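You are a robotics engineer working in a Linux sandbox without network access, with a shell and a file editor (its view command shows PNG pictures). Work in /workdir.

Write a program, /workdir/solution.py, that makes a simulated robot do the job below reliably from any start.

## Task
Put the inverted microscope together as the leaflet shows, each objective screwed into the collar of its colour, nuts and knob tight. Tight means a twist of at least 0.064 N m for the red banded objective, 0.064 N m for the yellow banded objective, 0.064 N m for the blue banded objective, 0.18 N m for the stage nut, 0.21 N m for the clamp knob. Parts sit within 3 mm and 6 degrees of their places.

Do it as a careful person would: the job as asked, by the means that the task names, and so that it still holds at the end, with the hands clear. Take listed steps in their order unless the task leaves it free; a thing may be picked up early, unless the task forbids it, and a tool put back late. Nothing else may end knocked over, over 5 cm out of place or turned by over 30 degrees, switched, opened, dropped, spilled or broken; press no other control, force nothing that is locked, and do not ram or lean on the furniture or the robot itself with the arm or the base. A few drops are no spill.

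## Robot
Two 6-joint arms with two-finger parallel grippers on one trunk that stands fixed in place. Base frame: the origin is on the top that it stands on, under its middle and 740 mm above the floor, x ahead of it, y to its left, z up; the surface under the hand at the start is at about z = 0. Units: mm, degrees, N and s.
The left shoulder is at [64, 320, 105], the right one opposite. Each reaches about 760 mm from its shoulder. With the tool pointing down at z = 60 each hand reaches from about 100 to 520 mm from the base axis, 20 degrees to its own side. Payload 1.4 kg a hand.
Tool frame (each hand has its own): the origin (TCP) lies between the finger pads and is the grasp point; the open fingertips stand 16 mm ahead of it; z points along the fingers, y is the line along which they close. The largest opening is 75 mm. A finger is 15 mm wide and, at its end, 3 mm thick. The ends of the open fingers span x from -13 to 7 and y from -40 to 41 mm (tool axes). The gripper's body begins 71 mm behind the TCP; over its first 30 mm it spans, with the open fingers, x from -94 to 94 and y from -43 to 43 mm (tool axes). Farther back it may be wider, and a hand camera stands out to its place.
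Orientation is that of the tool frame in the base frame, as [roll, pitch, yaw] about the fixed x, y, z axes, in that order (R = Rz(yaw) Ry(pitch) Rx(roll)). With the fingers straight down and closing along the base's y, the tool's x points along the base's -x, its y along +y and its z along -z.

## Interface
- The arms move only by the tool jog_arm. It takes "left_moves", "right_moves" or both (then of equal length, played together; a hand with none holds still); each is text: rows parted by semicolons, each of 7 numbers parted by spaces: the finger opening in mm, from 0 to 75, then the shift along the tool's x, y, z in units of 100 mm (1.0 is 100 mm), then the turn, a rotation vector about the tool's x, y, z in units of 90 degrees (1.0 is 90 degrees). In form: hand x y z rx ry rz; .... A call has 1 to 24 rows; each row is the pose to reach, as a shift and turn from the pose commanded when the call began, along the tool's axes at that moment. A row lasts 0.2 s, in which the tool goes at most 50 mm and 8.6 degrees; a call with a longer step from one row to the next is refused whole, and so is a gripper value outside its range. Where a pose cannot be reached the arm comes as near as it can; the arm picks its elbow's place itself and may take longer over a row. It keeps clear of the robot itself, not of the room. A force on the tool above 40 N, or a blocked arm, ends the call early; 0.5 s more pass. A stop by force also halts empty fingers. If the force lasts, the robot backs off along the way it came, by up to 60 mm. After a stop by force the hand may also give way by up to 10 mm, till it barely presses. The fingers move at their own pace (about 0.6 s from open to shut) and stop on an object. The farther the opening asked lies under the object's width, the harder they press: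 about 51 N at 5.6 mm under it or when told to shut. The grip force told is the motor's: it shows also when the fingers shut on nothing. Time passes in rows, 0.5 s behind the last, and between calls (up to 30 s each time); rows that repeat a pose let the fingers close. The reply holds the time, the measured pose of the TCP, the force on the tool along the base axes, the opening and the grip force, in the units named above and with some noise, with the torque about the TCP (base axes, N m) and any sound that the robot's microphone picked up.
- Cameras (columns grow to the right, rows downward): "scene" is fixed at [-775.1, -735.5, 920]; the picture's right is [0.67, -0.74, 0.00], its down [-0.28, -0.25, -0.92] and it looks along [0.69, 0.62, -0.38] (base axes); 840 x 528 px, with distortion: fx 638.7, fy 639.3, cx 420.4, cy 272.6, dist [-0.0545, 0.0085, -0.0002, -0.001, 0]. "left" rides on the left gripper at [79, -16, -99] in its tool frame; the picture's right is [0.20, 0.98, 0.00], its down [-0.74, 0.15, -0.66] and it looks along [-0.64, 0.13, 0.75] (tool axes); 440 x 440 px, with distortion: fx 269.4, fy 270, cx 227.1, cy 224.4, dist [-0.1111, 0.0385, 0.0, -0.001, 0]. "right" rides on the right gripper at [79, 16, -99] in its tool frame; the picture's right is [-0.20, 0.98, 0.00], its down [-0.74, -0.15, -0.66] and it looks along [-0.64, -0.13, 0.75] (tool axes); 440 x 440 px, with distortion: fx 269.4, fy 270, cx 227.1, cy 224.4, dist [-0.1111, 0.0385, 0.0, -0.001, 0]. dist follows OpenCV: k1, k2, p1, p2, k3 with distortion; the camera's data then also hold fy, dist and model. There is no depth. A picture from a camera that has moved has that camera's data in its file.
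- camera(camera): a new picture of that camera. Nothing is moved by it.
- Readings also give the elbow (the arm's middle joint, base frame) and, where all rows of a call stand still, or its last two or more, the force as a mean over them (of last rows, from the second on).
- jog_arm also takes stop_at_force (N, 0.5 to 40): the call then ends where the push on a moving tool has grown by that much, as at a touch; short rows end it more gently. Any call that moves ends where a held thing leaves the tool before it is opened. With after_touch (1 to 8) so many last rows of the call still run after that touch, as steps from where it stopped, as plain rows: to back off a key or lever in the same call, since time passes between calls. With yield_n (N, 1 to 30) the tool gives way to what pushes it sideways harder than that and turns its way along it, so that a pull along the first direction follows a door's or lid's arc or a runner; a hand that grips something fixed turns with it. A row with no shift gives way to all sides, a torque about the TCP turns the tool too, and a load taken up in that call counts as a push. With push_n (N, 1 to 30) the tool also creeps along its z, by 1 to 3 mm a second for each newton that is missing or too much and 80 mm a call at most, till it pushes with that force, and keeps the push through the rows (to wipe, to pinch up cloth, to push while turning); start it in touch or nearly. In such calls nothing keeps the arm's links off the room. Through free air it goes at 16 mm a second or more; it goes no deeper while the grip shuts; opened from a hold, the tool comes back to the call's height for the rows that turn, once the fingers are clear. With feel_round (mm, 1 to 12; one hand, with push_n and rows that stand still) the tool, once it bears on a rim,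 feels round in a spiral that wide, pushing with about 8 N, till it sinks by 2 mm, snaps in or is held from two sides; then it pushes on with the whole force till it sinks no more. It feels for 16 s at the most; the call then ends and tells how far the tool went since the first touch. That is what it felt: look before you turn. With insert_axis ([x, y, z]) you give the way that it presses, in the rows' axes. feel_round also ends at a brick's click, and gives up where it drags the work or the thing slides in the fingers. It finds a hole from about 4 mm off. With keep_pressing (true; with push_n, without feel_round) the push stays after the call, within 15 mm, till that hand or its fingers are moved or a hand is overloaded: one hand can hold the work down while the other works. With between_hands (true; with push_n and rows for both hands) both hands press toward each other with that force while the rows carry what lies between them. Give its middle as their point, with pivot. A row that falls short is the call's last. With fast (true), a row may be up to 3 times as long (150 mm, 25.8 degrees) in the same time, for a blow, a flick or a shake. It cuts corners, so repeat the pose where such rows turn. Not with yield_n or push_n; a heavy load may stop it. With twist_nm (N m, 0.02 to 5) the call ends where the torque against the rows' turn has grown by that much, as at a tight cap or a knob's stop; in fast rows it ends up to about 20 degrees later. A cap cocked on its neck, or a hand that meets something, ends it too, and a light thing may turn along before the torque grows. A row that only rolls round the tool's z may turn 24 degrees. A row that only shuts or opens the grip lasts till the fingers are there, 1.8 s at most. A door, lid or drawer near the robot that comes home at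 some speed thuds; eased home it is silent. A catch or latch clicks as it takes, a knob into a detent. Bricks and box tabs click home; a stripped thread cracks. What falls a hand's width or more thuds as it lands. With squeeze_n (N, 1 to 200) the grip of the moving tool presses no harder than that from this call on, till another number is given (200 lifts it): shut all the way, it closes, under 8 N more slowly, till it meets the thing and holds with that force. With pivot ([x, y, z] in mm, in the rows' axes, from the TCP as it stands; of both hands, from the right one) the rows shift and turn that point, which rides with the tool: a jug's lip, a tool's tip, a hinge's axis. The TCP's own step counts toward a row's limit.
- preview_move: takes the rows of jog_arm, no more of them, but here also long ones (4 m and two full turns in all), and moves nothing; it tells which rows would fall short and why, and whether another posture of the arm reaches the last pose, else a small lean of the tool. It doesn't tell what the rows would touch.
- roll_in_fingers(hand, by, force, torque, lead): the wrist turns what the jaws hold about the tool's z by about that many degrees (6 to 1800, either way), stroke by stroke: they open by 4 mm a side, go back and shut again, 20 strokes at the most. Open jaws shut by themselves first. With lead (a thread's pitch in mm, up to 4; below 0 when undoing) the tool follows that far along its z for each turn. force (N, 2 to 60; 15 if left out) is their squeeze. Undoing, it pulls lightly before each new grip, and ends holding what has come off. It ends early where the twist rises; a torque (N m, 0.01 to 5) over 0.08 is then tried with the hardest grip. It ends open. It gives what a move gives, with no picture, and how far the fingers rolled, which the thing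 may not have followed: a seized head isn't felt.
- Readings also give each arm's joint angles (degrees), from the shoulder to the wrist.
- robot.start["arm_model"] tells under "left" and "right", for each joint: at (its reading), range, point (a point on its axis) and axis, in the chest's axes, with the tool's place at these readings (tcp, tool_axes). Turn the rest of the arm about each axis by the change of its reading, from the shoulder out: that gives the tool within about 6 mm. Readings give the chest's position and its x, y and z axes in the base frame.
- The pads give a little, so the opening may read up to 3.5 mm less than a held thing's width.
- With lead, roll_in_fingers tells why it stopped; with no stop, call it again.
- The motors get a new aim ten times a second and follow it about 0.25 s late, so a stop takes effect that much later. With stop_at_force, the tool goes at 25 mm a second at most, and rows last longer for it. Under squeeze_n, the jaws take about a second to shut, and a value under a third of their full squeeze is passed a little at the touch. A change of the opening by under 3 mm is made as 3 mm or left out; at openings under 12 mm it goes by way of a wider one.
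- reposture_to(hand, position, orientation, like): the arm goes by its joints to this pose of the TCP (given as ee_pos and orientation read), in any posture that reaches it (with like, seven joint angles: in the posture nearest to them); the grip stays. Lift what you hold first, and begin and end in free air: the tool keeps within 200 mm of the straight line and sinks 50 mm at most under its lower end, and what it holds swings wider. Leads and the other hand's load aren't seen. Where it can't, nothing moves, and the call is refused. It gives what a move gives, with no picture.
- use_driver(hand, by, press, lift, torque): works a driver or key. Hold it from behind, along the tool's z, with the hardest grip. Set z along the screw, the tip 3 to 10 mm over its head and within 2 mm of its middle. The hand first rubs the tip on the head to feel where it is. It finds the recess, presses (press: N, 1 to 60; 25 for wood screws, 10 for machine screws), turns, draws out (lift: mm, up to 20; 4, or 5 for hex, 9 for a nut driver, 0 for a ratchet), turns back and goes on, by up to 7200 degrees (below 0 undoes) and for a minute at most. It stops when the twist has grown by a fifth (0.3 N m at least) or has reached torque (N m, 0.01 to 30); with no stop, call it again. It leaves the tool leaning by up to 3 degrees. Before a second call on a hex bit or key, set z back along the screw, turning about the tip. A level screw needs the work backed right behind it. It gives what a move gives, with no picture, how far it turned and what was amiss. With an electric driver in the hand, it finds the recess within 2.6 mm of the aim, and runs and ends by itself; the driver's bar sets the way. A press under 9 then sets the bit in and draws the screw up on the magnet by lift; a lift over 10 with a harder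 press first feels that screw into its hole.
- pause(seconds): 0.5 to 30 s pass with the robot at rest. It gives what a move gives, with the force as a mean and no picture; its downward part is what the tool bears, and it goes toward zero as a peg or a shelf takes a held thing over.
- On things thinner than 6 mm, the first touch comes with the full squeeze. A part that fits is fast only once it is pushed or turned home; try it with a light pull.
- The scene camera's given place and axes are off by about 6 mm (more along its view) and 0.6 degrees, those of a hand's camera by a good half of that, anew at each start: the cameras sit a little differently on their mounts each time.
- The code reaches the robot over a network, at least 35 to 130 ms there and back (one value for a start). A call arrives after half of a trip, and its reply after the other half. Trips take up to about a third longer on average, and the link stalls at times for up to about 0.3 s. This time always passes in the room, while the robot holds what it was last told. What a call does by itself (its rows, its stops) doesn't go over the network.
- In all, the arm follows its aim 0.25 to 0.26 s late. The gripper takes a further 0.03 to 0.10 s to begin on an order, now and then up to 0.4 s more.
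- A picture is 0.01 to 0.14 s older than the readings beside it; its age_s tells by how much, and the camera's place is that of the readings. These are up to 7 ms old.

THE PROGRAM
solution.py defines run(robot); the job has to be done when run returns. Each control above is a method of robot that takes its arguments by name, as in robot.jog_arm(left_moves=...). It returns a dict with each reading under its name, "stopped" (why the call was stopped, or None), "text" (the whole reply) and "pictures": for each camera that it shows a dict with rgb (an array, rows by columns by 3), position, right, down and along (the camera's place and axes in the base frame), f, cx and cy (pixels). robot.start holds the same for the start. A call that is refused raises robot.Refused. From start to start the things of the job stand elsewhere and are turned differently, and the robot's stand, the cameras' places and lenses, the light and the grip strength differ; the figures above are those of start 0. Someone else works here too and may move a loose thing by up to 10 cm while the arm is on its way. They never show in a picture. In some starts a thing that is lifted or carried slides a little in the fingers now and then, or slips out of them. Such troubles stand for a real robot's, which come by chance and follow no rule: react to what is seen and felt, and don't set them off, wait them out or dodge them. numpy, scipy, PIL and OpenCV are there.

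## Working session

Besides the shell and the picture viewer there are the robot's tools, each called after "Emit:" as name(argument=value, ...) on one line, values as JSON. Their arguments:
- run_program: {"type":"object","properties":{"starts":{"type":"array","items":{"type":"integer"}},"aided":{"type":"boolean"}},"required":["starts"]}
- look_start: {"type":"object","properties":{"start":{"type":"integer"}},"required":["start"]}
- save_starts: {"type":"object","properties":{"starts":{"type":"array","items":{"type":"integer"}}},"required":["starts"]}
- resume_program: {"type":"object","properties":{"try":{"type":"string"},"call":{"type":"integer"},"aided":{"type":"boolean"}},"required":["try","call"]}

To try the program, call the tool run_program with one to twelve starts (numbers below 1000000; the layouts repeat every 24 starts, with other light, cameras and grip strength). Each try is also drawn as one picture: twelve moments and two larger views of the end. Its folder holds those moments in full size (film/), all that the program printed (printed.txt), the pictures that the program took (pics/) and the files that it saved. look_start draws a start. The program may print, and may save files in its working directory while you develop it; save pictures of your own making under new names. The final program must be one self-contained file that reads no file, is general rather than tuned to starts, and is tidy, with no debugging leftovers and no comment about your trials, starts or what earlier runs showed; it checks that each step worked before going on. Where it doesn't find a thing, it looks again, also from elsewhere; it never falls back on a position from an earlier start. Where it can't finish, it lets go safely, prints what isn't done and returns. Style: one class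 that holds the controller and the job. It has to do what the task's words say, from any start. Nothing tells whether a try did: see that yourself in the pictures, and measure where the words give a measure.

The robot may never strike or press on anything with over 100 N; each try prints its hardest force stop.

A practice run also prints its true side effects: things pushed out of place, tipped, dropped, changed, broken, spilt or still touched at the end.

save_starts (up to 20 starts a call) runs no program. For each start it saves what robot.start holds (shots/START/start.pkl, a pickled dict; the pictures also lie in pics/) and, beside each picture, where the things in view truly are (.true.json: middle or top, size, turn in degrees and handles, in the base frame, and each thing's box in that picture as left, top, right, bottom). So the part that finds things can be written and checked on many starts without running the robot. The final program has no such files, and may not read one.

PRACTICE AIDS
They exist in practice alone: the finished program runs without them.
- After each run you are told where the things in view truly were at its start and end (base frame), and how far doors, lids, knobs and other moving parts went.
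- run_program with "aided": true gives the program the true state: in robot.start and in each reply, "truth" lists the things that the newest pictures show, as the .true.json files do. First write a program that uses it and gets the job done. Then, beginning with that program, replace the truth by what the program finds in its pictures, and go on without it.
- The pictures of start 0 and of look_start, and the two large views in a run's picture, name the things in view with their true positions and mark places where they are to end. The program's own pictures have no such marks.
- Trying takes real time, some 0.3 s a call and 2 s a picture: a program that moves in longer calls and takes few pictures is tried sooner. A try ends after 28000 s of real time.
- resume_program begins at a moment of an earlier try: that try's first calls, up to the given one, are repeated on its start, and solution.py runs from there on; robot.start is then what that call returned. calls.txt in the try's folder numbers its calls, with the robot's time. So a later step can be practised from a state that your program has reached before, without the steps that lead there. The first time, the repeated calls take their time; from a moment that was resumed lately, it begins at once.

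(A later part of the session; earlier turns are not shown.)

```bash
cd /workdir; cat src/b_see.py
```

```text
# ---------------------------------------------------------------- the job

STOCK = {kind: 2 if kind in ('stage nut', 'eyepiece', 'eyecup') else 1 for kind in MODELS}
# Turn about its own axis after which a thing looks the same (others: any turn).
PERIOD = {'stand': 360, 'leaflet': 360, 'nosepiece': 360, 'lamp arm': 360, 'stage plate': 180, 'lamp pillar': 180}


def job_step(name, kind, host, seat, depth, twist=0., lead=1., rest=0., hover=16.):
    """A part, what it goes on, its final pose there, how far it slides on, and how much higher it is brought.

    A screwed part also has the torque that makes it tight, its lead, and the height at which its thread takes.
    """
    return Record(name=name, kind=kind, host=host, seat=seat, depth=depth, twist=twist, lead=lead, rest=rest,
                  clear=depth + hover, tilt=np.eye(4))


def table_step(kind, spot):
    return job_step(kind, kind, None, spot, 0, hover=RISE)


RISE = 66
STEPS = [
    job_step('nosepiece', 'nosepiece', 'stand', pose((28, 0, 52.2)), 10.1),
    *[job_step(kind, kind, 'nosepiece', COLLARS[colour] @ shift(Z, 7.75), 5, .064, .75, 2.3)
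      for kind, colour in (('red objective', RED), ('yellow objective', YELLOW), ('blue objective', BLUE))],
    job_step('stage plate', 'stage plate', 'stand', shift(Z, 110), 22),
    *[job_step(f'stage nut {i + 1}', 'stage nut', 'stand', pose((x, y, 120)), 12, .18, 1, 6) for i, (x, y) in enumerate(STUDS)],
    job_step('dish ring', 'dish ring', 'stage plate', shift(Z, 3), 7),
    job_step('culture dish', 'culture dish', 'dish ring', shift(Z, 12), 5),
    job_step('lamp pillar', 'lamp pillar', 'stand', pose((112.5, 0, 49.3)), 50.5),
    job_step('lamp arm', 'lamp arm', 'lamp pillar', shift(Z, 146), 21, hover=30),
    job_step('clamp knob', 'clamp knob', 'lamp pillar', shift(Z, 168), 13, .21, 1, 6),
    job_step('condenser', 'condenser', 'lamp arm', LAMP_RING @ shift(Z, -19.9), 36.2),
    job_step('light filter', 'light filter', 'condenser', shift(Z, 42.3), 5.7),
    job_step('lamp housing', 'lamp housing', 'lamp arm', LAMP_RING @ shift(Z, 16.3), 12),
    *[job_step(f'eyepiece {i + 1}', 'eyepiece', 'stand', tube @ shift(Z, -22), 22) for i, tube in enumerate(TUBES)],
    *[job_step(f'eyecup {i + 1}', 'eyecup', f'eyepiece {i + 1}', shift(Z, 44), 10) for i in range(2)]]

ALONG, ACROSS, ROUND = (0, 180), (90, 270), range(0, 360, 15)


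def grip_at(tip, width, turns=ROUND, ahead=0., aside=0., handicap=0, skew=0, squeeze=200, squash=0):
    """A grip: the fingertips' height, the part's width there, the hand's headings and its offset from the part's axis.

    With a skew the fingers come down that much out of line, and turn the part as they close.
    """
    return Record(place=(ahead, aside, tip), tip=tip, width=width, turns=np.array(turns), handicap=handicap, skew=skew,
                  squeeze=squeeze, squash=squash, gap=min(width + 16 + .6 * abs(skew), 75))


GRIPS = {
    'nosepiece': [grip_at(15, 21.2)],
    'red objective': [grip_at(18.6, 22.5)],
    'yellow objective': [grip_at(20, 22.5)],
    'blue objective': [grip_at(24, 22.5)],
    'stage plate': [grip_at(2, 52.5, ALONG, aside=y) for y in (48.5, -48.5)]
                   + [grip_at(2, 57.5, ACROSS, aside=y, handicap=3) for y in (51, -51)],
    'stage nut': [grip_at(4, 26)],
    'dish ring': [grip_at(9, 58)],
    'culture dish': [grip_at(6.8, 35, squeeze=8)],
    'lamp pillar': [grip_at(z, width, turns) for z in (104, 120) for width, turns in ((32, ALONG), (26, ACROSS))],
    'lamp arm': [grip_at(3, 22.6, [0], -50), grip_at(3, 22.6, [180], 50), grip_at(16.3, 35.7, ACROSS)],
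    'clamp knob': [grip_at(4, 32)],
    'condenser': [grip_at(38, 39.7)],
    'light filter': [grip_at(7.5, 31.6, squeeze=20)],
    'lamp housing': [grip_at(22, 49.5)],
    'eyepiece': [grip_at(29, 29.7)],
    'eyecup': [grip_at(13, 7, aside=y, squeeze=30) for y in (16.2, -16.2)]}
PITCHES = np.array([0, 7, 14, 21, 28, 35, 40, 45, 50])
PAD = shift(Z, 10)
ON_TABLE = (30, 30, .1, .1, .1, 15)
LEAN = {'stand': .02, 'lamp pillar': .12, 'lamp arm': .7}
# A leaning hand gives way outward at a touch, so parts with little lead-in are aimed this much short of their seat.
UNDERSHOOT = {'lamp arm': 1, 'clamp knob': .6, 'light filter': .6}
WIDE = (7, 6, 5, 4, 3, 2, 2)
HIGH, LOW = 195, 62

# The postures in which things can rest. Each has a model of its own, the part's pose in it,
# and the posture that is a quarter turn nearer to upright.
POSTURES = {kind: Record(part=kind, rest=np.eye(4), nearer=None) for kind in MODELS}


def add_posture(kind, part, rest, nearer):
    POSTURES[kind], MODELS[kind] = Record(part=part, rest=rest, nearer=nearer), moved(MODELS[part], rest)


def on_its_side(part, along, height, width, slant=0., roll=0, **softness):
    """A lying part is gripped some way along its axis, which is at some height there and may slant; or by its ends."""
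    kind, tip, half = part + (' on its edge' if roll else ' on its side'), max(height - 8.5, 2), MODELS[part].centre[2]
    add_posture(kind, part, shift(Z, height) @ spin(Y, slant - 90) @ pose(-along * Z, roll * Z), part)
    GRIPS[kind] = [grip_at(tip, width, ALONG, skew=skew, handicap=1.2 * abs(skew), **softness) for skew in (0, 25, -25)]
    if half < 30:
        GRIPS[kind] += [grip_at(tip, 2 * half, [90 * side], aside=side * (half - along), handicap=20, squeeze=20)
                        for side in (1, -1)]
    PERIOD[kind] = 360


def upside_down(part, height, width, **softness):
    add_posture(part + ' upside down', part, shift(Z, 2 * MODELS[part].centre[2]) @ spin(Y, 180), part + ' on its side')
    GRIPS[part + ' upside down'] = [grip_at(max(height - 8.5, 2), width, **softness)]


on_its_side('red objective', 19, 11.3, 22.5)
on_its_side('yellow objective', 22, 11.3, 22.5)
on_its_side('blue objective', 26, 11.3, 22.5)
on_its_side('stage nut', 11, 13, 26)
on_its_side('dish ring', 13, 29, 58)
on_its_side('clamp knob', 12, 16, 32)
on_its_side('lamp pillar', 112, 13, 32)
on_its_side('lamp pillar', 112, 16, 26, roll=90)
on_its_side('condenser', 42, 20.5, 39.7, 8.9)
on_its_side('light filter', 11, 15.8, 31.6, squeeze=20)
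on_its_side('lamp housing', 32, 24.8, 49.5)
on_its_side('eyepiece', 36, 14.9, 29.7)
on_its_side('eyecup', 17, 19.2, 38, 10.2, squeeze=7, squash=24)
upside_down('stage nut', 10.5, 26)
upside_down('dish ring', 10.5, 58)
upside_down('clamp knob', 11, 32)
upside_down('condenser', 30, 29.5)
upside_down('light filter', 11, 31.6, squeeze=20)
upside_down('lamp housing', 30, 49.5)
upside_down('eyepiece', 24, 29.7)
upside_down('eyecup', 17, 32.8, squeeze=7, squash=19)


def grip_poses(style, pitches):
    """Hand poses for a grip, by lean about the fingers' closing line and by heading."""
    pitch = pitches[:, None]
    lowest = 5.5 * np.cos(np.radians(pitch)) + 6.6 * np.sin(np.radians(abs(pitch)))
    return spin(Z, style.turns) @ pose(style.place) @ shift(Z, lowest) @ spin(Y, 180 - pitch) @ inverse(PAD)


def idle_turn(kind, offset):
    """The share of a pose's turn about z that makes no difference to a kind of thing."""
    turn = np.degrees(np.arctan2(offset[1, 0] - offset[0, 1], offset[0, 0] + offset[1, 1]))
    return PERIOD[kind] * round(turn / PERIOD[kind]) if kind in PERIOD else turn


class Assembler:
    """Controls both arms, keeps track of all things, and does the job."""

    def __init__(self, robot):
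        self.robot = robot
        self.state, self.cov = np.zeros(0), np.zeros((0, 0))
        self.things = [Record(part=kind, kind=kind, frame=None, carrier=None, trust=0, proven=False, last=None, fell=False,
                              tight=False, slots=self.new_slots(ON_TABLE))
                       for kind, count in STOCK.items() for _ in range(count)]
        self.arms = [self.new_arm(name) for name in ('left', 'right')]
        self.note(robot.start)
        self.fitted = {}
        self.random = np.random.default_rng(0)
        cells = grid(np.arange(0, 760, 25), np.arange(-950, 951, 25), [15])
        self.cells = cells[self.in_work_area(cells)]
        self.unseen, self.searching = np.ones(len(self.cells)), False

    # ------------------------------------------------------------ the filter

    def new_slots(self, spread):
        start = len(self.state)
        self.state, self.cov = np.pad(self.state, (0, len(spread))), np.pad(self.cov, (0, len(spread)))
        slots = np.arange(start, len(self.state))
        self.cov[slots, slots] = np.square(spread)
        return slots

    def new_arm(self, name):
        start = self.robot.start
        foot = np.add(start['arm_model'][name]['point'][0], start['chest position'])
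        read = self.read_pose(start, name)
        slots = self.new_slots(np.r_[FOOT_SPREAD[name], ARM_SPREAD[6:]])
        return Record(name=name, base=pose((*foot[:2], 0)), slots=slots, aim=read, last_look=read,
                      mount=inverse(read) @ self.camera_pose(start['pictures'][name]), opening=75., opened=75.,
                      table=None, held=None, way_out=None, blocked=np.zeros((0, 6)), parked=False)

    @staticmethod
    def read_pose(reply, name):
        turn = Rotation.from_euler('xyz', reply[name + '_orientation'], degrees=True)
        return pose(reply[name + '_ee_pos'], turn.as_rotvec(degrees=True))

    @staticmethod
    def camera_pose(picture):
        turn = Rotation.from_matrix(np.transpose([picture[key] for key in ('right', 'down', 'along')]))
        return pose(picture['position'], turn.as_rotvec(degrees=True))

    def note(self, reply):
        for arm in self.arms:
            arm.read, arm.gap = self.read_pose(reply, arm.name), reply[arm.name + '_finger_gap']
            arm.force, arm.torque = (np.array(reply[arm.name + key]) for key in ('_contact_force', '_wrist_torque'))

    def tool(self, arm, state=None):
        """Where a hand truly is."""
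        state = self.state if state is None else state
        return chain(arm.base, solve(arm.base, arm.read)[0], state[..., arm.slots])[-1]

    def camera(self, arm, state=None):
        state = self.state if state is None else state
        return self.tool(arm, state) @ arm.mount @ twist(state[..., arm.slots[MOUNT]])

    def place_of(self, thing, state=None):
        """Where a thing truly is. It rests on the table, in a hand or on the stand."""
        if thing.frame is None:
            raise RuntimeError(f'the {thing.kind} is not where it was')
        state = self.state if state is None else state
        own = thing.frame @ twist(state[thing.slots])
        if thing.carrier is None:
            return own
        return (self.tool if self.is_arm(thing.carrier) else self.place_of)(thing.carrier, state) @ own

    def is_arm(self, carrier):
        return any(carrier is arm for arm in self.arms)

    def put(self, thing, frame, spread, carrier=None, axes=None):
        """Start a thing's estimate afresh at a pose in its carrier. The spread is along its own axes or along `axes`."""
        thing.frame, thing.carrier = frame, carrier
        self.state[thing.slots] = self.cov[thing.slots] = self.cov[:, thing.slots] = 0
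        root = np.linalg.solve(screws(frame), screws(frame if axes is None else axes)) * spread
        self.cov[np.ix_(thing.slots, thing.slots)] = root @ root.T

    def ancestry(self, thing):
        """A thing and all that carries it."""
        if thing is None or self.is_arm(thing):
            return []
        return [thing] + self.ancestry(thing.carrier)

    def motions(self, state):
        """For each hand, camera and thing: the world motion that each entry of the state gives it."""
        found = {}
        for arm in self.arms:
            nudged = np.tile(state, (len(arm.slots), 1))
            nudged[np.arange(len(arm.slots)), arm.slots] += .01
            for key, locate in ((id(arm), self.tool), (arm.name, self.camera)):
                here, found[key] = locate(arm, state), np.zeros((6, len(state)))
                found[key][:, arm.slots] = screws(here) @ untwist(inverse(here) @ locate(arm, nudged)).T / .01
        for thing in sorted(self.known(), key=lambda thing: len(self.ancestry(thing))):
            found[id(thing)] = found.get(id(thing.carrier), np.zeros((6, len(state)))).copy()
            found[id(thing)][:, thing.slots] = screws(self.place_of(thing, state))
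        return found

    def known(self, part=None):
        return [thing for thing in self.things
                if part in (None, thing.part) and all(link.frame is not None for link in self.ancestry(thing))]

    # ------------------------------------------------------------ seeing

    def picture(self, arm):
        """Take a picture, and let the drift forget as much as the hand has moved since the last one."""
        shot = self.robot.camera(camera=arm.name)['pictures'][arm.name]
        arm.read = self.camera_pose(shot) @ inverse(arm.mount)
        moved, arm.last_look = untwist(inverse(arm.last_look) @ arm.read), arm.read
        keep, slots = np.exp(-.6 - norm(moved[:3]) / 100 - norm(moved[3:]) / 30), arm.slots[PLAY.start:]
        self.state[slots] *= keep
        self.cov[slots] *= keep
        self.cov[:, slots] *= keep
        self.cov[slots, slots] += (1 - keep ** 2) * ARM_SPREAD[PLAY.start:] ** 2
        image = cv2.GaussianBlur(np.asarray(shot['rgb'], np.float32), (0, 0), .6)
        noise = np.median(norm(image[:200, 2:] - image[:200, :-2]))
        view = Record(arm=arm, image=image, grain=max(.6 * noise, .008 * np.median(image[:200])), maps={}, merit={},
                      lens=np.array([[shot['f'], 0, shot['cx']], [0, shot['fy'], shot['cy']], [0, 0, 1]]),
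                      distortion=np.array(shot['dist'], float))
        rows, columns = image.shape[:2]
        pixels = grid(np.arange(2, rows, 4), np.arange(2, columns, 4))[:, ::-1]
        rays, camera = rays_of(view, pixels), self.camera(arm)
        owner = cast(self.scene(arm, self.state), rays)[2]
        hand = ((owner >= 0) & (owner < 3)).reshape(-1, len(range(2, columns, 4))).astype(np.uint8)
        view.open = cv2.dilate(cv2.resize(hand, (columns, rows), interpolation=cv2.INTER_NEAREST), np.ones((7, 7))) == 0
        bare = pixels[(owner < 0) & self.in_work_area(self.on_level(camera, rays, 0)) & view.open[pixels[:, 1], pixels[:, 0]]]
        if len(bare) > 1500 or arm.table is None:
            arm.table = np.median(hues(image)[bare[:, 1], bare[:, 0]], 0)
        view.table = arm.table
        return view

    @staticmethod
    def on_level(camera, rays, height):
        """Where rays from a camera meet a level plane."""
        rays = rays @ camera[:3, :3].T
        return camera[:3, 3] + rays * ((height - camera[2, 3]) / np.minimum(rays[:, 2], -1e-3))[:, None]

    def in_work_area(self, points):
        reach = np.array([norm(points[..., :2] - arm.base[:2, 3]) for arm in self.arms])
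        return (reach.min(0) < 700) & (reach.min(0) > 90) & (norm(points[..., :2]) > 70) & (points[..., 0] > -20)

    def scene(self, arm, state):
        """Models and poses in a hand's camera: its fingers, its palm, then all known things."""
< truncated lines 285-343 >
...of thing standing on the table."""
        body, camera, period = MODELS[kind], self.camera(view.arm), PERIOD.get(kind, 0)
        slack, anchor = slack_for(body), body.centre * (kind != 'leaflet')
        rows, columns = view.open.shape
        pixels = grid(np.arange(0, columns, slack), np.arange(0, rows, slack))
        points = self.on_level(camera, rays_of(view, pixels), anchor[2])
        distance = norm(points - camera[:3, 3])
        pixel_size = body.radius * view.lens[0, 0] / distance
        keep = self.in_work_area(points) & (distance < 650) & (pixel_size < 330)
        for thing in self.known():
            keep &= self.distance_to([thing], points) > 0
        for stand in self.known('stand'):
            keep &= norm(points - self.place_of(stand)[:3, 3]) < 630
        materials = np.r_[body.cones[:, 10], body.quads[:, 12]]
        key = CREAM if CREAM in materials else int(materials.max() if kind.count('objective') == 0 else materials[3])
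        if key != STEEL:
            present = (likeness(view, slack)[key] < .6) | ~view.open
            keep &= cv2.distanceTransform(present.astype(np.uint8), cv2.DIST_L2, 3)[pixels[:, 1], pixels[:, 0]] < .5 * pixel_size
        cells, found = (pixels // (22 * slack)) @ [1, 100], []
        for cell in np.unique(cells[keep]):
            spots = points[keep & (cells == cell)]
            size = pixel_size[keep & (cells == cell)].mean()
            turns = np.arange(0, 30, np.clip(130 * slack / size, 5, 15)) if period else np.zeros(1)
            away = (spots.mean(0) - camera[:3, 3]) @ [1, 1j, 0]
            for yaw in np.angle(away, True) + [-45, -15, 15] if kind == 'leaflet' else np.arange(0, period or 1, 30):
                frames = pose(spots[:, None], (yaw + turns)[:, None] * Z).reshape(-1, 4, 4) @ pose(-anchor)
                middle = pose(spots.mean(0), (yaw + turns.mean()) * Z) @ pose(-anchor)
                edges = trace(view, [(body, inverse(camera) @ middle)], [0], max(3, size / 7), slack + 1, False)
                rating = rate(view, thinned(edges, 70), inverse(camera) @ frames, slack)
                found.append((rating.max(), frames[rating.argmax()]))
        best = []
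        for rating, frame in sorted(found, key=lambda item: -item[0]):
            if rating < .2 or len(best) > slack:
                break
            change = [untwist(inverse(other) @ frame) for other in best]
            if all(norm(c[:3]) > min(.4 * body.radius, 40) or period and abs(c[5]) > 20 for c in change):
                best.append(frame)
        return best

    def distance_to(self, things, points):
        """Signed distance from points to the nearest solid of some things, up to 130 mm."""
        flat = points.reshape(-1, 3)
        nearest = np.full(len(flat), 130.)
        for thing in things:
            body = MODELS[thing.kind]
            local = carry(inverse(self.place_of(thing)), flat)
            near = np.flatnonzero(((local - body.centre) ** 2).sum(1) < (body.radius + 130) ** 2)
            for solid in body.solids if len(near) else ():
                beyond = abs(carry(solid[:12].reshape(3, 4), local[near]))
                if not solid[13]:
                    beyond = np.c_[norm(beyond[:, :2]), np.full(len(near), -1e3), beyond[:, 2]]
                beyond -= solid[12:]
                nearest[near] = np.minimum(nearest[near], norm(np.maximum(beyond, 0)) + np.minimum(beyond.max(1), 0))
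        return nearest.reshape(points.shape[:-1])

    def calibrate_mount(self, view):
        """Find how the camera sits on the hand from where it sees the fingers."""
        view = Record(**{**vars(view), 'open': view.open | True})
        edges = trace(view, self.scene(view.arm, self.state)[:3], (0, 1), aside=3)
        edges.local = edges.point
        moves = pose(grid(*[np.arange(-9, 9.1, 1.5)] * 3))
        fits = [self.match(view, [], (4, 3, 2, 2), True, moves[i]) for i in np.argsort(-rate(view, edges, moves, 2))[:4]]
        best = max(fits, key=lambda fit: fit.agreed)
        self.believe(best)
        return best.agreed / best.expected

    def appraise(self, view, thing, state):
        """How well a thing's edges and colours agree with a picture."""
        scene = self.scene(view.arm, state)
        index = self.index_of(thing)
        edges = trace(view, scene, [index], 3)
        return rate(view, edges, scene[index][1][None], 1)[0] if len(edges.curve) else 0

    def hunt(self, view, edges, about, cov, count, slack):
        """The move about some axes that best lays traced edges on the picture, by random trials that narrow down."""
        edges.local, root, draws = edges.point, np.linalg.cholesky(cov), np.zeros((1, 6))
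        for stage in range(4):
            draws = self.random.choice(draws, count) + self.random.normal(size=(count, 6)) @ root.T * .6 ** stage
            rating = rate(view, edges, about @ twist(draws) @ inverse(about), max(slack - stage, 2))
            draws = draws[np.argsort(-rating)[:15]]
        return about @ twist(draws[0]) @ inverse(about)

    def home_in(self, view, thing, frame):
        """Refine a rough pose on the table, allowing for the camera's errors. Gives a pose in the camera."""
        body, camera = MODELS[thing.kind], self.camera(view.arm)
        self.put(thing, frame, ON_TABLE)
        seen, slack = inverse(camera) @ frame, slack_for(body)
        centre = carry(seen, [body.centre])[0]
        about = pose(centre, unit(np.cross(Z, centre)) * np.degrees(np.arccos(unit(centre)[2])))
        motions, aside = self.motions(self.state), 1.2 * slack * norm(centre) / view.lens[0, 0]
        slope = np.linalg.solve(screws(camera @ about), motions[id(thing)] - motions[view.arm.name])
        information = np.linalg.inv(slope @ self.cov @ slope.T) + np.diag(np.array([aside, aside, 99, 5, 5, 5]) ** -2.)
        edges = thinned(trace(view, [(body, seen)], [0], 4, 3, False), 130)
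        return self.hunt(view, edges, about, np.linalg.inv(information), 40 * slack ** 2, slack) @ seen

    def try_out(self, view, thing, frame, seen):
        """Fit a thing on the table from a rough pose and its pose in the camera, and tell how convincing it looks."""
        self.put(thing, frame, ON_TABLE)
        guess = seen @ inverse(frame) @ self.camera(view.arm)
        fit = self.match(view, [thing], (4, 3, 2, 2) if thing.kind in GRIPS else WIDE, guess=guess)
        return np.sqrt(self.appraise(view, thing, fit.state) * fit.quality.get(id(thing), 0)), fit

    def scan(self, view, kinds):
        """Look in a picture for those things of some kinds whose place is not known; for fallen ones in any posture."""
        def missing(kind):
            return next((thing for thing in self.things if thing.frame is None and thing.part == POSTURES[kind].part
                         and (thing.fell or thing.part == kind)), None)

        finds = []
        for kind in filter(missing, kinds):
            thing = missing(kind)
            thing.kind = kind
            for frame in self.search(view, kind):
                seen = self.home_in(view, thing, frame)
                finds.append((self.try_out(view, thing, frame, seen)[0] - .03 * (kind != thing.part), kind, frame, seen))
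                thing.frame = None
        for merit, kind, frame, seen in sorted(finds, key=lambda find: -find[0]):
            thing, room = missing(kind), self.distance_to(self.known(), carry(frame, [MODELS[kind].centre]))[0]
            astray = thing and thing.last is not None and norm((frame[:3, 3] - thing.last)[:2]) > 250
            if thing and room > 5 and merit > (.55 if kind in GRIPS and not astray else .63):
                thing.kind, thing.trust, thing.proven = kind, 0, False
                self.believe(self.try_out(view, thing, frame, seen)[1])
                self.log('FOUND', kind, merit, untwist(self.place_of(thing))[[0, 1, 5]], [f'{k} {m:.2f}' for m, k, *_ in finds if thing.fell and m > .45])

    def loosen(self, thing, spread, axes):
        """Allow for a thing having moved along some axes, which are given in its carrier."""
        root = np.linalg.solve(screws(thing.frame), screws(axes)) * spread
        self.cov[np.ix_(thing.slots, thing.slots)] += root @ root.T

    def track(self, view, thing, axes, spread, loosen=True):
        """Follow a thing that may have moved along some axes, which are given in its carrier; far if it fits badly."""
        def quality(fit):
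            return fit.quality.get(id(thing), 1)

        def merit(fit):
            return quality(fit) * self.appraise(view, thing, fit.state)

        def likeliest(count, scale):
            draws = self.random.normal(size=(count, 6)) * np.linspace(0, scale, count)[:, None]
            moves = about @ twist(draws * spread) @ inverse(about)
            rating = rate(view, edges, moves, 2) / (1 + norm(draws) / 25 / max(scale - 1, 1))
            return moves[rating.argmax()], rating.max() / max(rating[0], 1e-3)

        scene, index = self.scene(view.arm, self.state), self.index_of(thing)
        edges = thinned(trace(view, scene, [index], 4, 3), 120)
        edges.local, about = edges.point, scene[index][1] @ inverse(thing.frame) @ axes
        levers = norm(np.cross(carry(inverse(about), edges.point)[:, None], np.eye(3))).max(0, initial=30)
        spread = spread * np.r_[1, 1, 1, 30 / levers]
        self.loosen(thing, .07 * spread, axes)
        if len(edges.curve) < 9:
            return
        move, gain = likeliest(4000, 1.5)
        if gain > 1.12:
            self.log('slip', thing.kind, untwist(inverse(about) @ move @ about), gain)
            self.loosen(thing, loosen * .7 * spread, axes)
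            self.believe(self.match(view, [thing], guess=move))
        near, cov = self.match(view, [thing]), self.cov.copy()
        if quality(near) < .6:
            self.loosen(thing, 2 * spread, axes)
            far = max((self.match(view, [thing], WIDE, guess=likeliest(1500, 5)[0]) for _ in range(6)), key=merit)
            self.log('far', thing.kind, quality(near), quality(far), merit(near), merit(far), (far.state - self.state)[thing.slots])
            self.believe(far if merit(far) > max(1.5 * merit(near), .2) else Record(state=self.state, cov=cov))

    def look(self, arm, released=None, spread=None):
        """Take a picture and update everything in it. Things that are plainly not where they were are sought anew.

        A picture that doesn't fit tells nothing while the camera's own place is uncertain.
        """
        view = self.picture(arm)
        if arm.held:
            self.track(view, arm.held, PAD, (3, .3, 4, .7, 5, .5), arm.held.trust > 0)
        things = [thing for thing in self.known() if thing.kind != 'leaflet']
        if released:
            self.believe(self.fit_scene(view, [thing for thing in things if thing is not released]))
            self.track(view, released, released.frame, spread)
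        first = fit = self.match(view, [released]) if released else self.fit_scene(view, things)
        agreement = sum(fit.extent[id(thing)] * (fit.quality[id(thing)] - .5) for thing in things
                        if thing.proven and id(thing) in fit.extent)
        if agreement < 0 and np.trace(self.camera_cov(arm)[:3, :3]) > 12 ** 2:
            self.log('look', view, arm.name, 'not registered')
            return view
        doubted = [id(thing) for thing in things if fit.quality.get(id(thing), 0) < .35 and fit.extent.get(id(thing))]
        if doubted:
            fit = self.fit_scene(view, [thing for thing in things if id(thing) not in doubted and not released])
        self.believe(fit)
        view.merit = {id(thing): np.sqrt(self.appraise(view, thing, self.state) * first.quality[id(thing)])
                      for thing in things if first.extent.get(id(thing), 0) > (120 if thing.kind == 'stand' else 12)}
        self.log('look', view, arm.name, f'{fit.agreed:.0f}/{fit.expected:.0f} s{fit.surprise:.0f}', [(t.kind, view.merit[id(t)]) for t in things if id(t) in view.merit])
        for thing in things:
            merit = view.merit.get(id(thing), .5)
            thing.trust = max(min(thing.trust + int(merit > .6) - int(merit < .42) - int(merit < .2), 2), -1)
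            thing.proven |= thing.trust > 1
            if thing.trust < 0 and thing.carrier is None:
                self.forget(thing)
        if any(thing.frame is None for thing in self.things):
            self.scan(view, ['stand'])
            self.scan(view, ['leaflet'])
            if self.known('stand') and self.known('leaflet') or self.searching:
                self.scan(view, list(GRIPS))
                self.unseen *= 1 - .85 * self.sight(arm, self.camera(arm), self.cells, True)
        return view

    def forget(self, thing):
        """A thing is not where it was: the table round that place has to be searched again."""
        self.log('forget', thing.kind)
        if thing.frame is not None:
            centre = carry(self.place_of(thing), [MODELS[thing.kind].centre])[0]
            thing.last = centre if thing.proven else thing.last
            apart = norm((self.cells - centre)[:, :2])
            self.unseen = np.maximum(self.unseen, .02 + np.exp(-(apart / 110) ** 2))
        thing.frame = thing.carrier = None

    def camera_cov(self, arm):
        """Covariance of a camera's pose, in its own axes."""
        slope = np.linalg.solve(screws(self.camera(arm)), self.motions(self.state)[arm.name])
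        return slope @ self.cov @ slope.T

    def fit_scene(self, view, things):
        """Match a picture with a short and a long reach; if the camera's pose is uncertain, search for that too."""
        def score(fit):
            return fit.agreed - fit.surprise / 2

        arm, resting = view.arm, [thing for thing in things if not self.is_arm(thing.carrier)]
        fit, cov = max(self.match(view, things), self.match(view, things, WIDE), key=score), self.camera_cov(arm)
        spread = np.sqrt(np.diag(cov))
        doubt = norm(spread[3:5]) + norm(spread[:2]) / 5
        if resting and (doubt > .6 or fit.agreed < .5 * fit.expected):
            edges = thinned(trace(view, self.scene(arm, self.state), [self.index_of(thing) for thing in resting], 7, 4), 200)
            if not len(edges.curve):
                return fit
            edges.local, limit = edges.point, np.clip(2.5 * doubt, 2.4, 10.2)
            span, rolls = np.arange(-limit, limit + .1, .6), int(spread[5] * 1.5)
            turns = grid(span, span, np.arange(-rolls, rolls + 1) * 1.5)
            rating, guesses = rate(view, edges, pose(turn=turns), 3), []
            for _ in range(3):
                guesses.append(pose(turn=turns[rating.argmax()]))
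                rating[norm(turns - turns[rating.argmax()]) < 1.6] = 0
            guesses += [self.hunt(view, edges, np.eye(4), 1.5 * cov, 4000, 4) for _ in range(5 * (norm(spread[:3]) > 12))]
            fit = max([fit] + [self.match(view, things, WIDE, guess=guess) for guess in guesses], key=score)
        return fit
```

```bash
cd /workdir; sed -n 280,346p src/b_see.py; echo ......; sed -n 305,325p src/a_head.py
```

```text
        reach = np.array([norm(points[..., :2] - arm.base[:2, 3]) for arm in self.arms])
        return (reach.min(0) < 700) & (reach.min(0) > 90) & (norm(points[..., :2]) > 70) & (points[..., 0] > -20)

    def scene(self, arm, state):
        """Models and poses in a hand's camera: its fingers, its palm, then all known things."""
        seen_from = inverse(self.camera(arm, state))
        tool = seen_from @ self.tool(arm, state)
        hand = [(finger, tool @ shift(Y, side * arm.gap / 2)) for finger, side in zip(FINGERS, (1, -1))] + [(PALM, tool)]
        return hand + [(MODELS[thing.kind], seen_from @ self.place_of(thing, state)) for thing in self.known()]

    def index_of(self, thing):
        return 3 + [other is thing for other in self.known()].index(True)

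    def match(self, view, things, reaches=(3, 2.5, 2, 2), fingers=False, guess=None):
        """Fit the state to a picture's edges, without yet believing it.

        `guess` maps points in the camera to where a coarse search has found them.
        """
        arm, state = view.arm, self.state.copy()
        owners = [arm] * 3 + self.known()
        subjects = [i for i, owner in enumerate(owners) if any(owner is thing for thing in things) or i < 2 * fingers]
        motions, cov = self.motions(state), self.cov
        for stage, reach in enumerate([None] * (guess is not None) + list(reaches)):
            scene, camera = self.scene(arm, state), self.camera(arm, state)
            if stage % 2 == 0 or stage == 1 and guess is not None:
                edges = subjects and trace(view, scene, subjects)
                if not (edges and len(edges.curve)):
                    return Record(state=self.state, cov=self.cov, quality={}, extent={}, surprise=0, agreed=0, expected=0)
                room = elbow_room(edges)
            frames = np.array([frame for _, frame in scene])
            point = carry(frames[edges.owner], edges.local[:, None])[:, 0]
            pixel = project(view, point)
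            if reach is None:
                offset = ((project(view, carry(guess, point)) - pixel) * edges.normal).sum(1)
                clear, weight = 0 * offset, .2
            else:
                offset, clear = measure(view, edges, pixel, reach, room if reach <= 3 else None)
                weight = clear * (room.min(1) > 2.2) / (1 + (offset / (.25 * reach)) ** 2) / (.17 * reach) ** 2
            weight = weight * np.minimum(1, 5 / np.bincount(edges.curve)[edges.curve])
            slope = np.stack([((project(view, point + .01 * axis) - pixel) * edges.normal).sum(1) / .01
                              for axis in (X, Y, Z)], -1) @ camera[:3, :3].T
            rows = np.c_[slope, np.cross(carry(camera, point), slope)]
            information, pull = np.zeros_like(self.cov), np.zeros_like(state)
            for index in np.unique(edges.owner):
                mine, motion = edges.owner == index, motions[id(owners[index])] - motions[arm.name]
                weighted = rows[mine].T * weight[mine]
                information += motion.T @ (weighted @ rows[mine]) @ motion
                pull += motion.T @ (weighted @ (offset[mine] + rows[mine] @ (motion @ (state - self.state))))
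            gain = np.linalg.inv(np.eye(len(state)) + information @ self.cov)
            cov = self.cov @ gain
            state, surprise = self.state + cov @ pull, (gain @ pull) @ cov @ pull
        plain = edges.sides[:, 0] == edges.sides[:, 1]
        count = np.where(plain, .3, 1) * np.where(room.min(1) > 2.2, 1, .2)
        agreed = np.bincount(edges.owner, count * (clear > .2) * (abs(offset) < .9), len(owners))
        extent = np.bincount(edges.owner, count, len(owners))
        return Record(state=state, cov=(cov + cov.T) / 2, surprise=surprise, agreed=agreed.sum(), expected=extent.sum(),
                      quality={id(owners[i]): agreed[i] / (extent[i] + 1) for i in subjects},
                      extent={id(owners[i]): extent[i] for i in subjects})

    def believe(self, fit):
        self.state, self.cov = fit.state, fit.cov

    def search(self, view, kind):
        """The likeliest poses of a kind of thing standing on the table."""
        body, camera, period = MODELS[kind], self.camera(view.arm), PERIOD.get(kind, 0)
        slack, anchor = slack_for(body), body.centre * (kind != 'leaflet')
        rows, columns = view.open.shape
......
    'eyepiece': model(lathe((11.3, 0, STEEL), (11.3, 22, BLACK, SOFT), (14.9, 22, BLACK), (14.9, 32.2, STEEL),
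                            (14.9, 34.6, BLACK), (14.9, 44, BLACK), (12.4, 44, BLACK, SOFT), (12.4, 53, BLACK, SOFT),
                            (11.6, 54, BLACK), (7.9, 54, STEEL), (0, 54))),
    'eyecup': model(lathe((16.4, 0, BLACK), (16.4, 12, BLACK, SOFT), (19, 14.4, BLACK), (19, 20, BLACK),
                          (15.5, 20, BLACK, SOFT), (14.3, 18.2, BLACK), (13, 12, BLACK, SOFT), (13, .7))),
}


# ---------------------------------------------------------------- the arms

# Each joint's place in the frame before it, and its axis: heading, shoulder,
# elbow, wrist pitch, wrist side, roll.
JOINTS = [((0, 0, 0), Z), ((20, 0, 105), Y), ((0, 0, 264), Y), ((-60, 0, 245), Y), ((0, 0, 74), -X), ((0, 0, 0), Z)]
TOOL = pose((44, 0, 165.9))
LIMITS = np.array([(-140, 140), (-86, 116), (5, 172), (-86, 86), (-85, 85), (-115, 115)])
MIDDLE = np.array([0, 20, 90, 60, 0, 0])

# An arm's errors, as slices of its share of the filter's state: a small shift
# and turn ahead of each joint and of the tool, each joint's gain, bend and
# sag, the camera's mount, each joint's play, and the drift that none of these explain.
LINKS = slice(0, 42)
```

```bash
cd /workdir; cat src/c_move.py
```

```text
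    # ------------------------------------------------------------ moving

    def joints_for(self, arm, tools):
        """Joint readings that truly put a hand at some poses, and the degrees they have to spare."""
        read = tools
        for _ in range(3):
            read = read @ inverse(chain(arm.base, solve(arm.base, read)[0], self.state[arm.slots])[-1]) @ tools
        return solve(arm.base, read)

    def reading_for(self, arm, tools):
        return chain(arm.base, self.joints_for(arm, tools)[0])[-1]

    def jog(self, arm, reads, hold=0, **options):
        """Send a hand through poses as its motors read them. Returns why it was stopped, if it was."""
        reads = np.array([arm.aim] * (arm.opening != arm.opened) + [*reads] + [reads[-1]] * hold)
        arm.opened = arm.opening
        for first in range(0, len(reads), 24):
            rows = untwist(inverse(arm.aim) @ reads[first:first + 24]) / np.repeat([100, 90], 3)
            text = ';'.join(' '.join(f'{value:.5f}' for value in (arm.opening, *row)) for row in rows)
            reply = self.robot.jog_arm(**{arm.name + '_moves': text}, **options)
            self.note(reply)
            arm.aim, arm.parked = reads[first + len(rows) - 1], False
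            short = any(words in reply['text'] for words in ('out of reach', 'short by'))
            if reply['stopped'] or short:
                arm.aim = arm.read
            if self.check_load(arm):
                raise RuntimeError('a part slipped out of the fingers')
            if short:
                self.shun(arm, 'the arm could not follow its path')
            if reply['stopped']:
                return reply['stopped']
        return None

    @staticmethod
    def shun(arm, trouble):
        """Give up a move, and keep away from the arm's present posture from now on."""
        arm.blocked = np.vstack([arm.blocked, solve(arm.base, arm.read)[0]])
        raise RuntimeError(trouble)

    def check_load(self, arm):
        """Tell whether a hand has lost its load; that then has to be found again."""
        lost = arm.held and arm.gap < arm.least_gap
        if lost:
            self.forget(arm.held)
            arm.held.fell, arm.held = True, None
        return lost

    def follow(self, arm, tools, pace=1., hold=2, **options):
        """Take a hand smoothly along closely spaced poses as read."""
        steps = untwist(inverse(tools[:-1]) @ tools[1:])
        length = np.r_[0, np.cumsum(np.maximum(norm(steps[:, :3]) / 36, norm(steps[:, 3:]) / 7) / pace + 1e-9)]
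        rows = int(length[-1] + min(2, 1.5 * np.sqrt(length[-1]))) + 1
        speed = np.minimum(np.minimum(np.arange(rows) + 1, rows - np.arange(rows)), 3)
        place = np.interp(np.cumsum(speed) / speed.sum() * length[-1], length, np.arange(len(tools)))
        index = np.minimum(place.astype(int), len(steps) - 1)
        return self.jog(arm, tools[index] @ twist(steps[index] * (place - index)[:, None]), hold, **options)

    def slide(self, arm, goal, pace=.5, **options):
        """Move a hand along a straight line to a true pose."""
        start = self.tool(arm)
        way = start @ twist(np.linspace(0, 1, 6)[:, None] * untwist(inverse(start) @ goal))
        reads = self.reading_for(arm, way)
        return self.follow(arm, np.array([arm.aim, *reads[1:]]), pace, **options)

    def creep(self, arm, goal):
        """Move a hand slowly by what it lacks to a true pose, adding to whatever push it has."""
        lacking = inverse(arm.read) @ self.reading_for(arm, goal)
        self.follow(arm, np.array([arm.aim, arm.aim @ lacking]), .06, hold=1)

    def back_off(self, arm, length):
        """Leave a part or a seat the way the hand came, as far as the arm reaches."""
        goals = shift(arm.way_out, np.linspace(0, length, 12)) @ self.tool(arm)
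        reached = np.cumprod(self.joints_for(arm, goals)[1] > -1).sum()
        self.slide(arm, goals[max(reached - 1, 0)], hold=1)

    def set_fingers(self, arm, opening, squeeze=200):
        arm.opening = float(np.clip(opening, 0, 75))
        self.jog(arm, [arm.aim], 0 if opening else 2, squeeze_n=squeeze)

    def room(self, arm, joints, gap, things, floor, held=None):
        """Least free room round an arm at stacks of joint readings. `held` is a ball cover of its load."""
        frames = chain(arm.base, joints, self.state[arm.slots])
        balls = np.vstack([hand_balls(gap, arm.mount)] + [held] * (held is not None))
        hand, links = carry(frames[-1], balls[:, :3]), link_balls(frames)
        points, radii = np.concatenate([hand, links[..., 9:, :]], -2), np.r_[balls[:, 3], LINK_BALLS[9:, 4]]
        own = np.concatenate([links[..., :9, :], np.broadcast_to(LINK_BALLS[:9, 4:], links[..., :9, :1].shape)], -1)
        fixed = np.vstack([TRUNK] + [FOOT_PLATE + [*other.base[:3, 3], 0] for other in self.arms])
        over_floor = points[..., 2] - floor - 8 * np.r_[(balls[:, 2] < -60) & (balls[:, 3] > 1), LINK_BALLS[9:, 4] > 0]
        rooms = [(np.minimum(self.distance_to(things, points) - 8 * (radii > 15), over_floor) - radii).min(-1),
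                 (self.distance_to(things, links[..., 4:9, :]) - LINK_BALLS[4:9, 4] - 8).min(-1),
                 3 * (between(hand, balls[:, 3], own) - 18), 3 * (between(points, radii, fixed) - 22)]
        if len(arm.blocked):
            rooms.append(10 * (norm(joints[..., None, :] - arm.blocked).min(-1) - 5))
        return np.minimum.reduce(rooms)

    def free_room(self, arm, joints):
        """Room for a journey: high over things not yet found, wide of the free pillar, and with the dish level."""
        things = [thing for thing in self.known() if not self.is_arm(thing.carrier)]
        in_hand = arm.held and inverse(self.tool(arm)) @ self.place_of(arm.held)
        held = arm.held and cover(MODELS[arm.held.kind], in_hand)
        pillar = self.known('lamp pillar')
        floor = LOW if self.known('stand') and (arm.held or pillar and pillar[0].trust > 0) else HIGH
        room = self.room(arm, joints, arm.gap, things, floor - 22, held)
        if pillar and pillar[0].carrier is None:
            beside = self.room(arm, joints, arm.gap, pillar, -99, held)
            room = np.minimum(room, np.maximum(.4 * beside, beside - 35))
        if arm.held and arm.held.kind == 'culture dish':
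            lean = norm((chain(arm.base, joints, self.state[arm.slots])[-1] @ in_hand)[..., :2, 2])
            room = np.minimum(room, 4 * (13 - np.degrees(lean)))
        return room

    def route(self, arm, ends, margin):
        """The shortest way between two postures through random raised ones that keeps some margin, as straight legs."""
        upright = arm.held is not None and arm.held.kind == 'culture dish'
        share = self.random.choice([0, 0, .15, .3, .5, .7, .85, 1, 1], (400, 1))
        tools = chain(arm.base, ends[0] + share * (ends[1] - ends[0]))[-1]
        outward = unit((tools[:, :3, 3] - arm.base[:3, 3]) * [1, 1, 0])
        offsets = self.random.uniform((-170, -60, 0, 0, -50), (50, 60, 190, 35 * (not upright), 50), (400, 5))
        out, side, up, lean, turn = (offsets * self.random.uniform(.2, 1.2, (400, 1))).T[..., None]
        tools[:, :3, :3] = (pose(turn=-lean * np.cross(Z, outward)) @ pose(turn=turn * Z) @ tools)[:, :3, :3]
        tools[:, :3, 3] += out * outward + side * np.cross(Z, outward) + up * Z
        vias, spare = solve(arm.base, tools)
        vias = vias[spare > 2]
        nodes = np.r_[ends, vias[self.free_room(arm, vias) > margin + 2][:70]]
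        tips, rooms = chain(arm.base, ends)[-1][:, :3, 3], self.free_room(arm, ends)
        lengths = norm((nodes[:, None] - nodes) * [7, 6, 6, 4, 3, 1.5]) + 30
        legs = {}
        while len(legs) < 250:
            before = shortest_path(lengths, directed=False, indices=0, return_predecessors=True)[1]
            if before[1] < 0:
                break
            way = [1]
            while way[0]:
                way.insert(0, before[way[0]])
            unchecked = [leg for leg in zip(way, way[1:]) if leg not in legs]
            if not unchecked:
                self.log('travel', arm.name, nodes[way].round(), len(legs), rooms, margin)
                return [legs[leg] for leg in zip(way, way[1:])]
            a, b = unchecked[0]
            joints = legs[a, b] = np.linspace(nodes[a], nodes[b], 3 + int(lengths[a, b] / 14))
            gone = norm(chain(arm.base, joints)[-1][:, None, :3, 3] - tips)
            if (self.free_room(arm, joints) < np.minimum((rooms - 2 + margin * gone / 100).min(1), margin)).any():
                lengths[a, b] = lengths[b, a] = 0
        return None

    def travel(self, arm, goal):
        """Take a hand round all things to a true pose."""
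        end, spare = self.joints_for(arm, goal)
        if spare < 0:
            raise RuntimeError('a pose is out of reach')
        ends = np.array([solve(arm.base, arm.read)[0], end])
        legs = next(filter(None, (self.route(arm, ends, margin) for margin in (20, 16, 12, 9, 7, 5))), None)
        if not legs:
            raise RuntimeError('there is no free way for the arm')
        arm.aim, arm.way_out = arm.read, None
        for leg in legs:
            if self.follow(arm, chain(arm.base, leg)[-1], .6 if arm.held else 1, 2 * (leg is legs[-1])):
                self.shun(arm, 'the arm met something on its way')

    def lookout(self, arm, heading, reach, height, pitch, turn=0):
        """A pose of the hand in the axes of its arm; all numbers may be stacks."""
        place = np.multiply.outer(reach, X) + np.multiply.outer(height, Z)
        return arm.base @ spin(Z, heading) @ pose(place) @ spin(Z, turn) @ spin(Y, 180 - np.asarray(pitch))

    def park(self, arm):
        if not arm.parked:
            self.travel(arm, self.lookout(arm, 95 if arm.name == 'left' else -30, 240, 225, 22))
            arm.parked = True

    def give_way_to(self, arm):
        self.park(self.arms[arm is self.arms[0]])

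    # ------------------------------------------------------------ searching

    def sight(self, arm, cameras, points, hidden=False):
        """How well a hand's camera shows some points from each of many poses, from 0 to 1."""
        local = carry(inverse(cameras), points)
        pixel = project(arm.view, local)
        u, v = np.moveaxis(np.clip(pixel, 0, np.array(arm.view.open.shape[::-1]) - 1).astype(int), -1, 0)
        steep = (cameras[..., None, 2, 3] - points[:, 2]) / norm(local)
        value = arm.inner[v, u] * (local[..., 2] > 60) * np.clip(1.7 - norm(local) / 300, 0, 1) * np.clip(3 * steep - .6, 0, 1)
        if hidden:
            scene = [(MODELS[thing.kind], inverse(cameras) @ self.place_of(thing)) for thing in self.known()]
            shown = np.flatnonzero(value)
            value[shown] *= cast(scene, unit(local[shown]))[0] > norm(local[shown]) - 45
        return value

    def vantage(self, arm, points, weights):
        """Go to where a hand's camera best shows some points, and look."""
        here = solve(arm.base, arm.read)[0]
        first = -90 if arm.name == 'left' else -15
        near = 480 if self.known('leaflet') else 260
        tools = self.lookout(arm, *self.random.uniform((first, 130, 90, 0, -75), (100, near, 250, 40, 75), (900, 5)).T)
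        joints, spare = self.joints_for(arm, tools)
        keep = spare > 3
        keep[keep] = self.free_room(arm, joints[keep]) > 22 + min(self.doubt(arm, arm.read), 20)
        if not keep.any():
            raise RuntimeError('there is no free place to look from')
        tools, cameras = tools[keep], tools[keep] @ arm.mount
        ease = self.random.uniform(.85, 1, len(tools)) / (1 + abs(joints[keep] - here)[:, 0] / 200)
        best = np.argsort(-self.sight(arm, cameras, points) @ weights * ease)[:10]
        gains = [self.sight(arm, cameras[i], points, True) @ weights * ease[i] for i in best]
        self.travel(arm, tools[best[np.argmax(gains)]])
        return self.look(arm)

    def doubt(self, arm, tool, thing=None):
        """Spread of a hand's true place at a pose, as seen from a thing if one is given."""
        errors = self.state[arm.slots] + .01 * np.eye(len(arm.slots) + 1, len(arm.slots), -1)
        tips = chain(arm.base, solve(arm.base, tool)[0], errors)[-1][:, :3, 3]
        slope = np.zeros((3, len(self.state)))
        slope[:, arm.slots] = (tips[1:] - tips[0]).T / .01
        if thing:
            motion = self.motions(self.state)[id(thing)]
            slope -= motion[:3] + np.cross(motion[3:].T, tips[0]).T
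        return np.sqrt(np.trace(slope @ self.cov @ slope.T))

    def explore(self):
        """Look at what is left unsearched of the table, and again at things that were seen only once."""
        arm, lost = self.arms[0], any(thing.frame is None for thing in self.things)
        unsure = [carry(self.place_of(thing), [MODELS[thing.kind].centre])[0] for thing in self.known()
                  if thing.trust < 1 and thing.carrier is None and thing.kind != 'leaflet']
        stand = self.known('stand')
        centre = self.place_of(stand[0])[:3, 3] if stand else arm.base[:3, 3] + 250 * X
        weights = self.unseen * np.exp(-(norm(self.cells - centre) / 480) ** 4) * (self.distance_to(self.known(), self.cells) > 0)
        self.searching = True
        self.give_way_to(arm)
        self.vantage(arm, np.vstack([self.cells, *unsure]), np.r_[weights * lost, [8] * len(unsure)])

    def survey(self):
        """Calibrate both cameras and find everything."""
        for arm in self.arms:
            arm.view = self.picture(arm)
            self.calibrate_mount(arm.view)
            border = np.pad(self.picture(arm).open[1:-1, 1:-1], 1).astype(np.uint8)
            arm.inner = np.clip(cv2.distanceTransform(border, cv2.DIST_L2, 3) / 25 - .3, 0, 1)
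            here = self.tool(arm)
            heading = solve(arm.base, arm.read)[0][0]
            self.slide(arm, shift(Z, 225 - here[2, 3]) @ here @ pose(turn=-24 * spin(Z, heading)[:3, 1] @ here[:3, :3]), 1)
        left, right = self.arms
        self.park(right)
        for heading, reach in ((0, 140), (20, 140), (-15, 200), (10, 180), (-30, 140), (40, 140), (-8, 130)):
            if not (self.known('stand') and self.known('leaflet')):
                self.travel(left, self.lookout(left, heading, reach, 215, 26))
                self.look(left)
        for count in range(30):
            if all(thing.frame is not None and (thing.trust > 0 or thing.kind == 'leaflet' or count > 12) for thing in self.things):
                break
            self.explore()
        if not self.known('stand'):
            raise RuntimeError('the stand cannot be found')
        self.fitted['stand'] = self.known('stand')[0]
        self.log('CK', 'survey')
```

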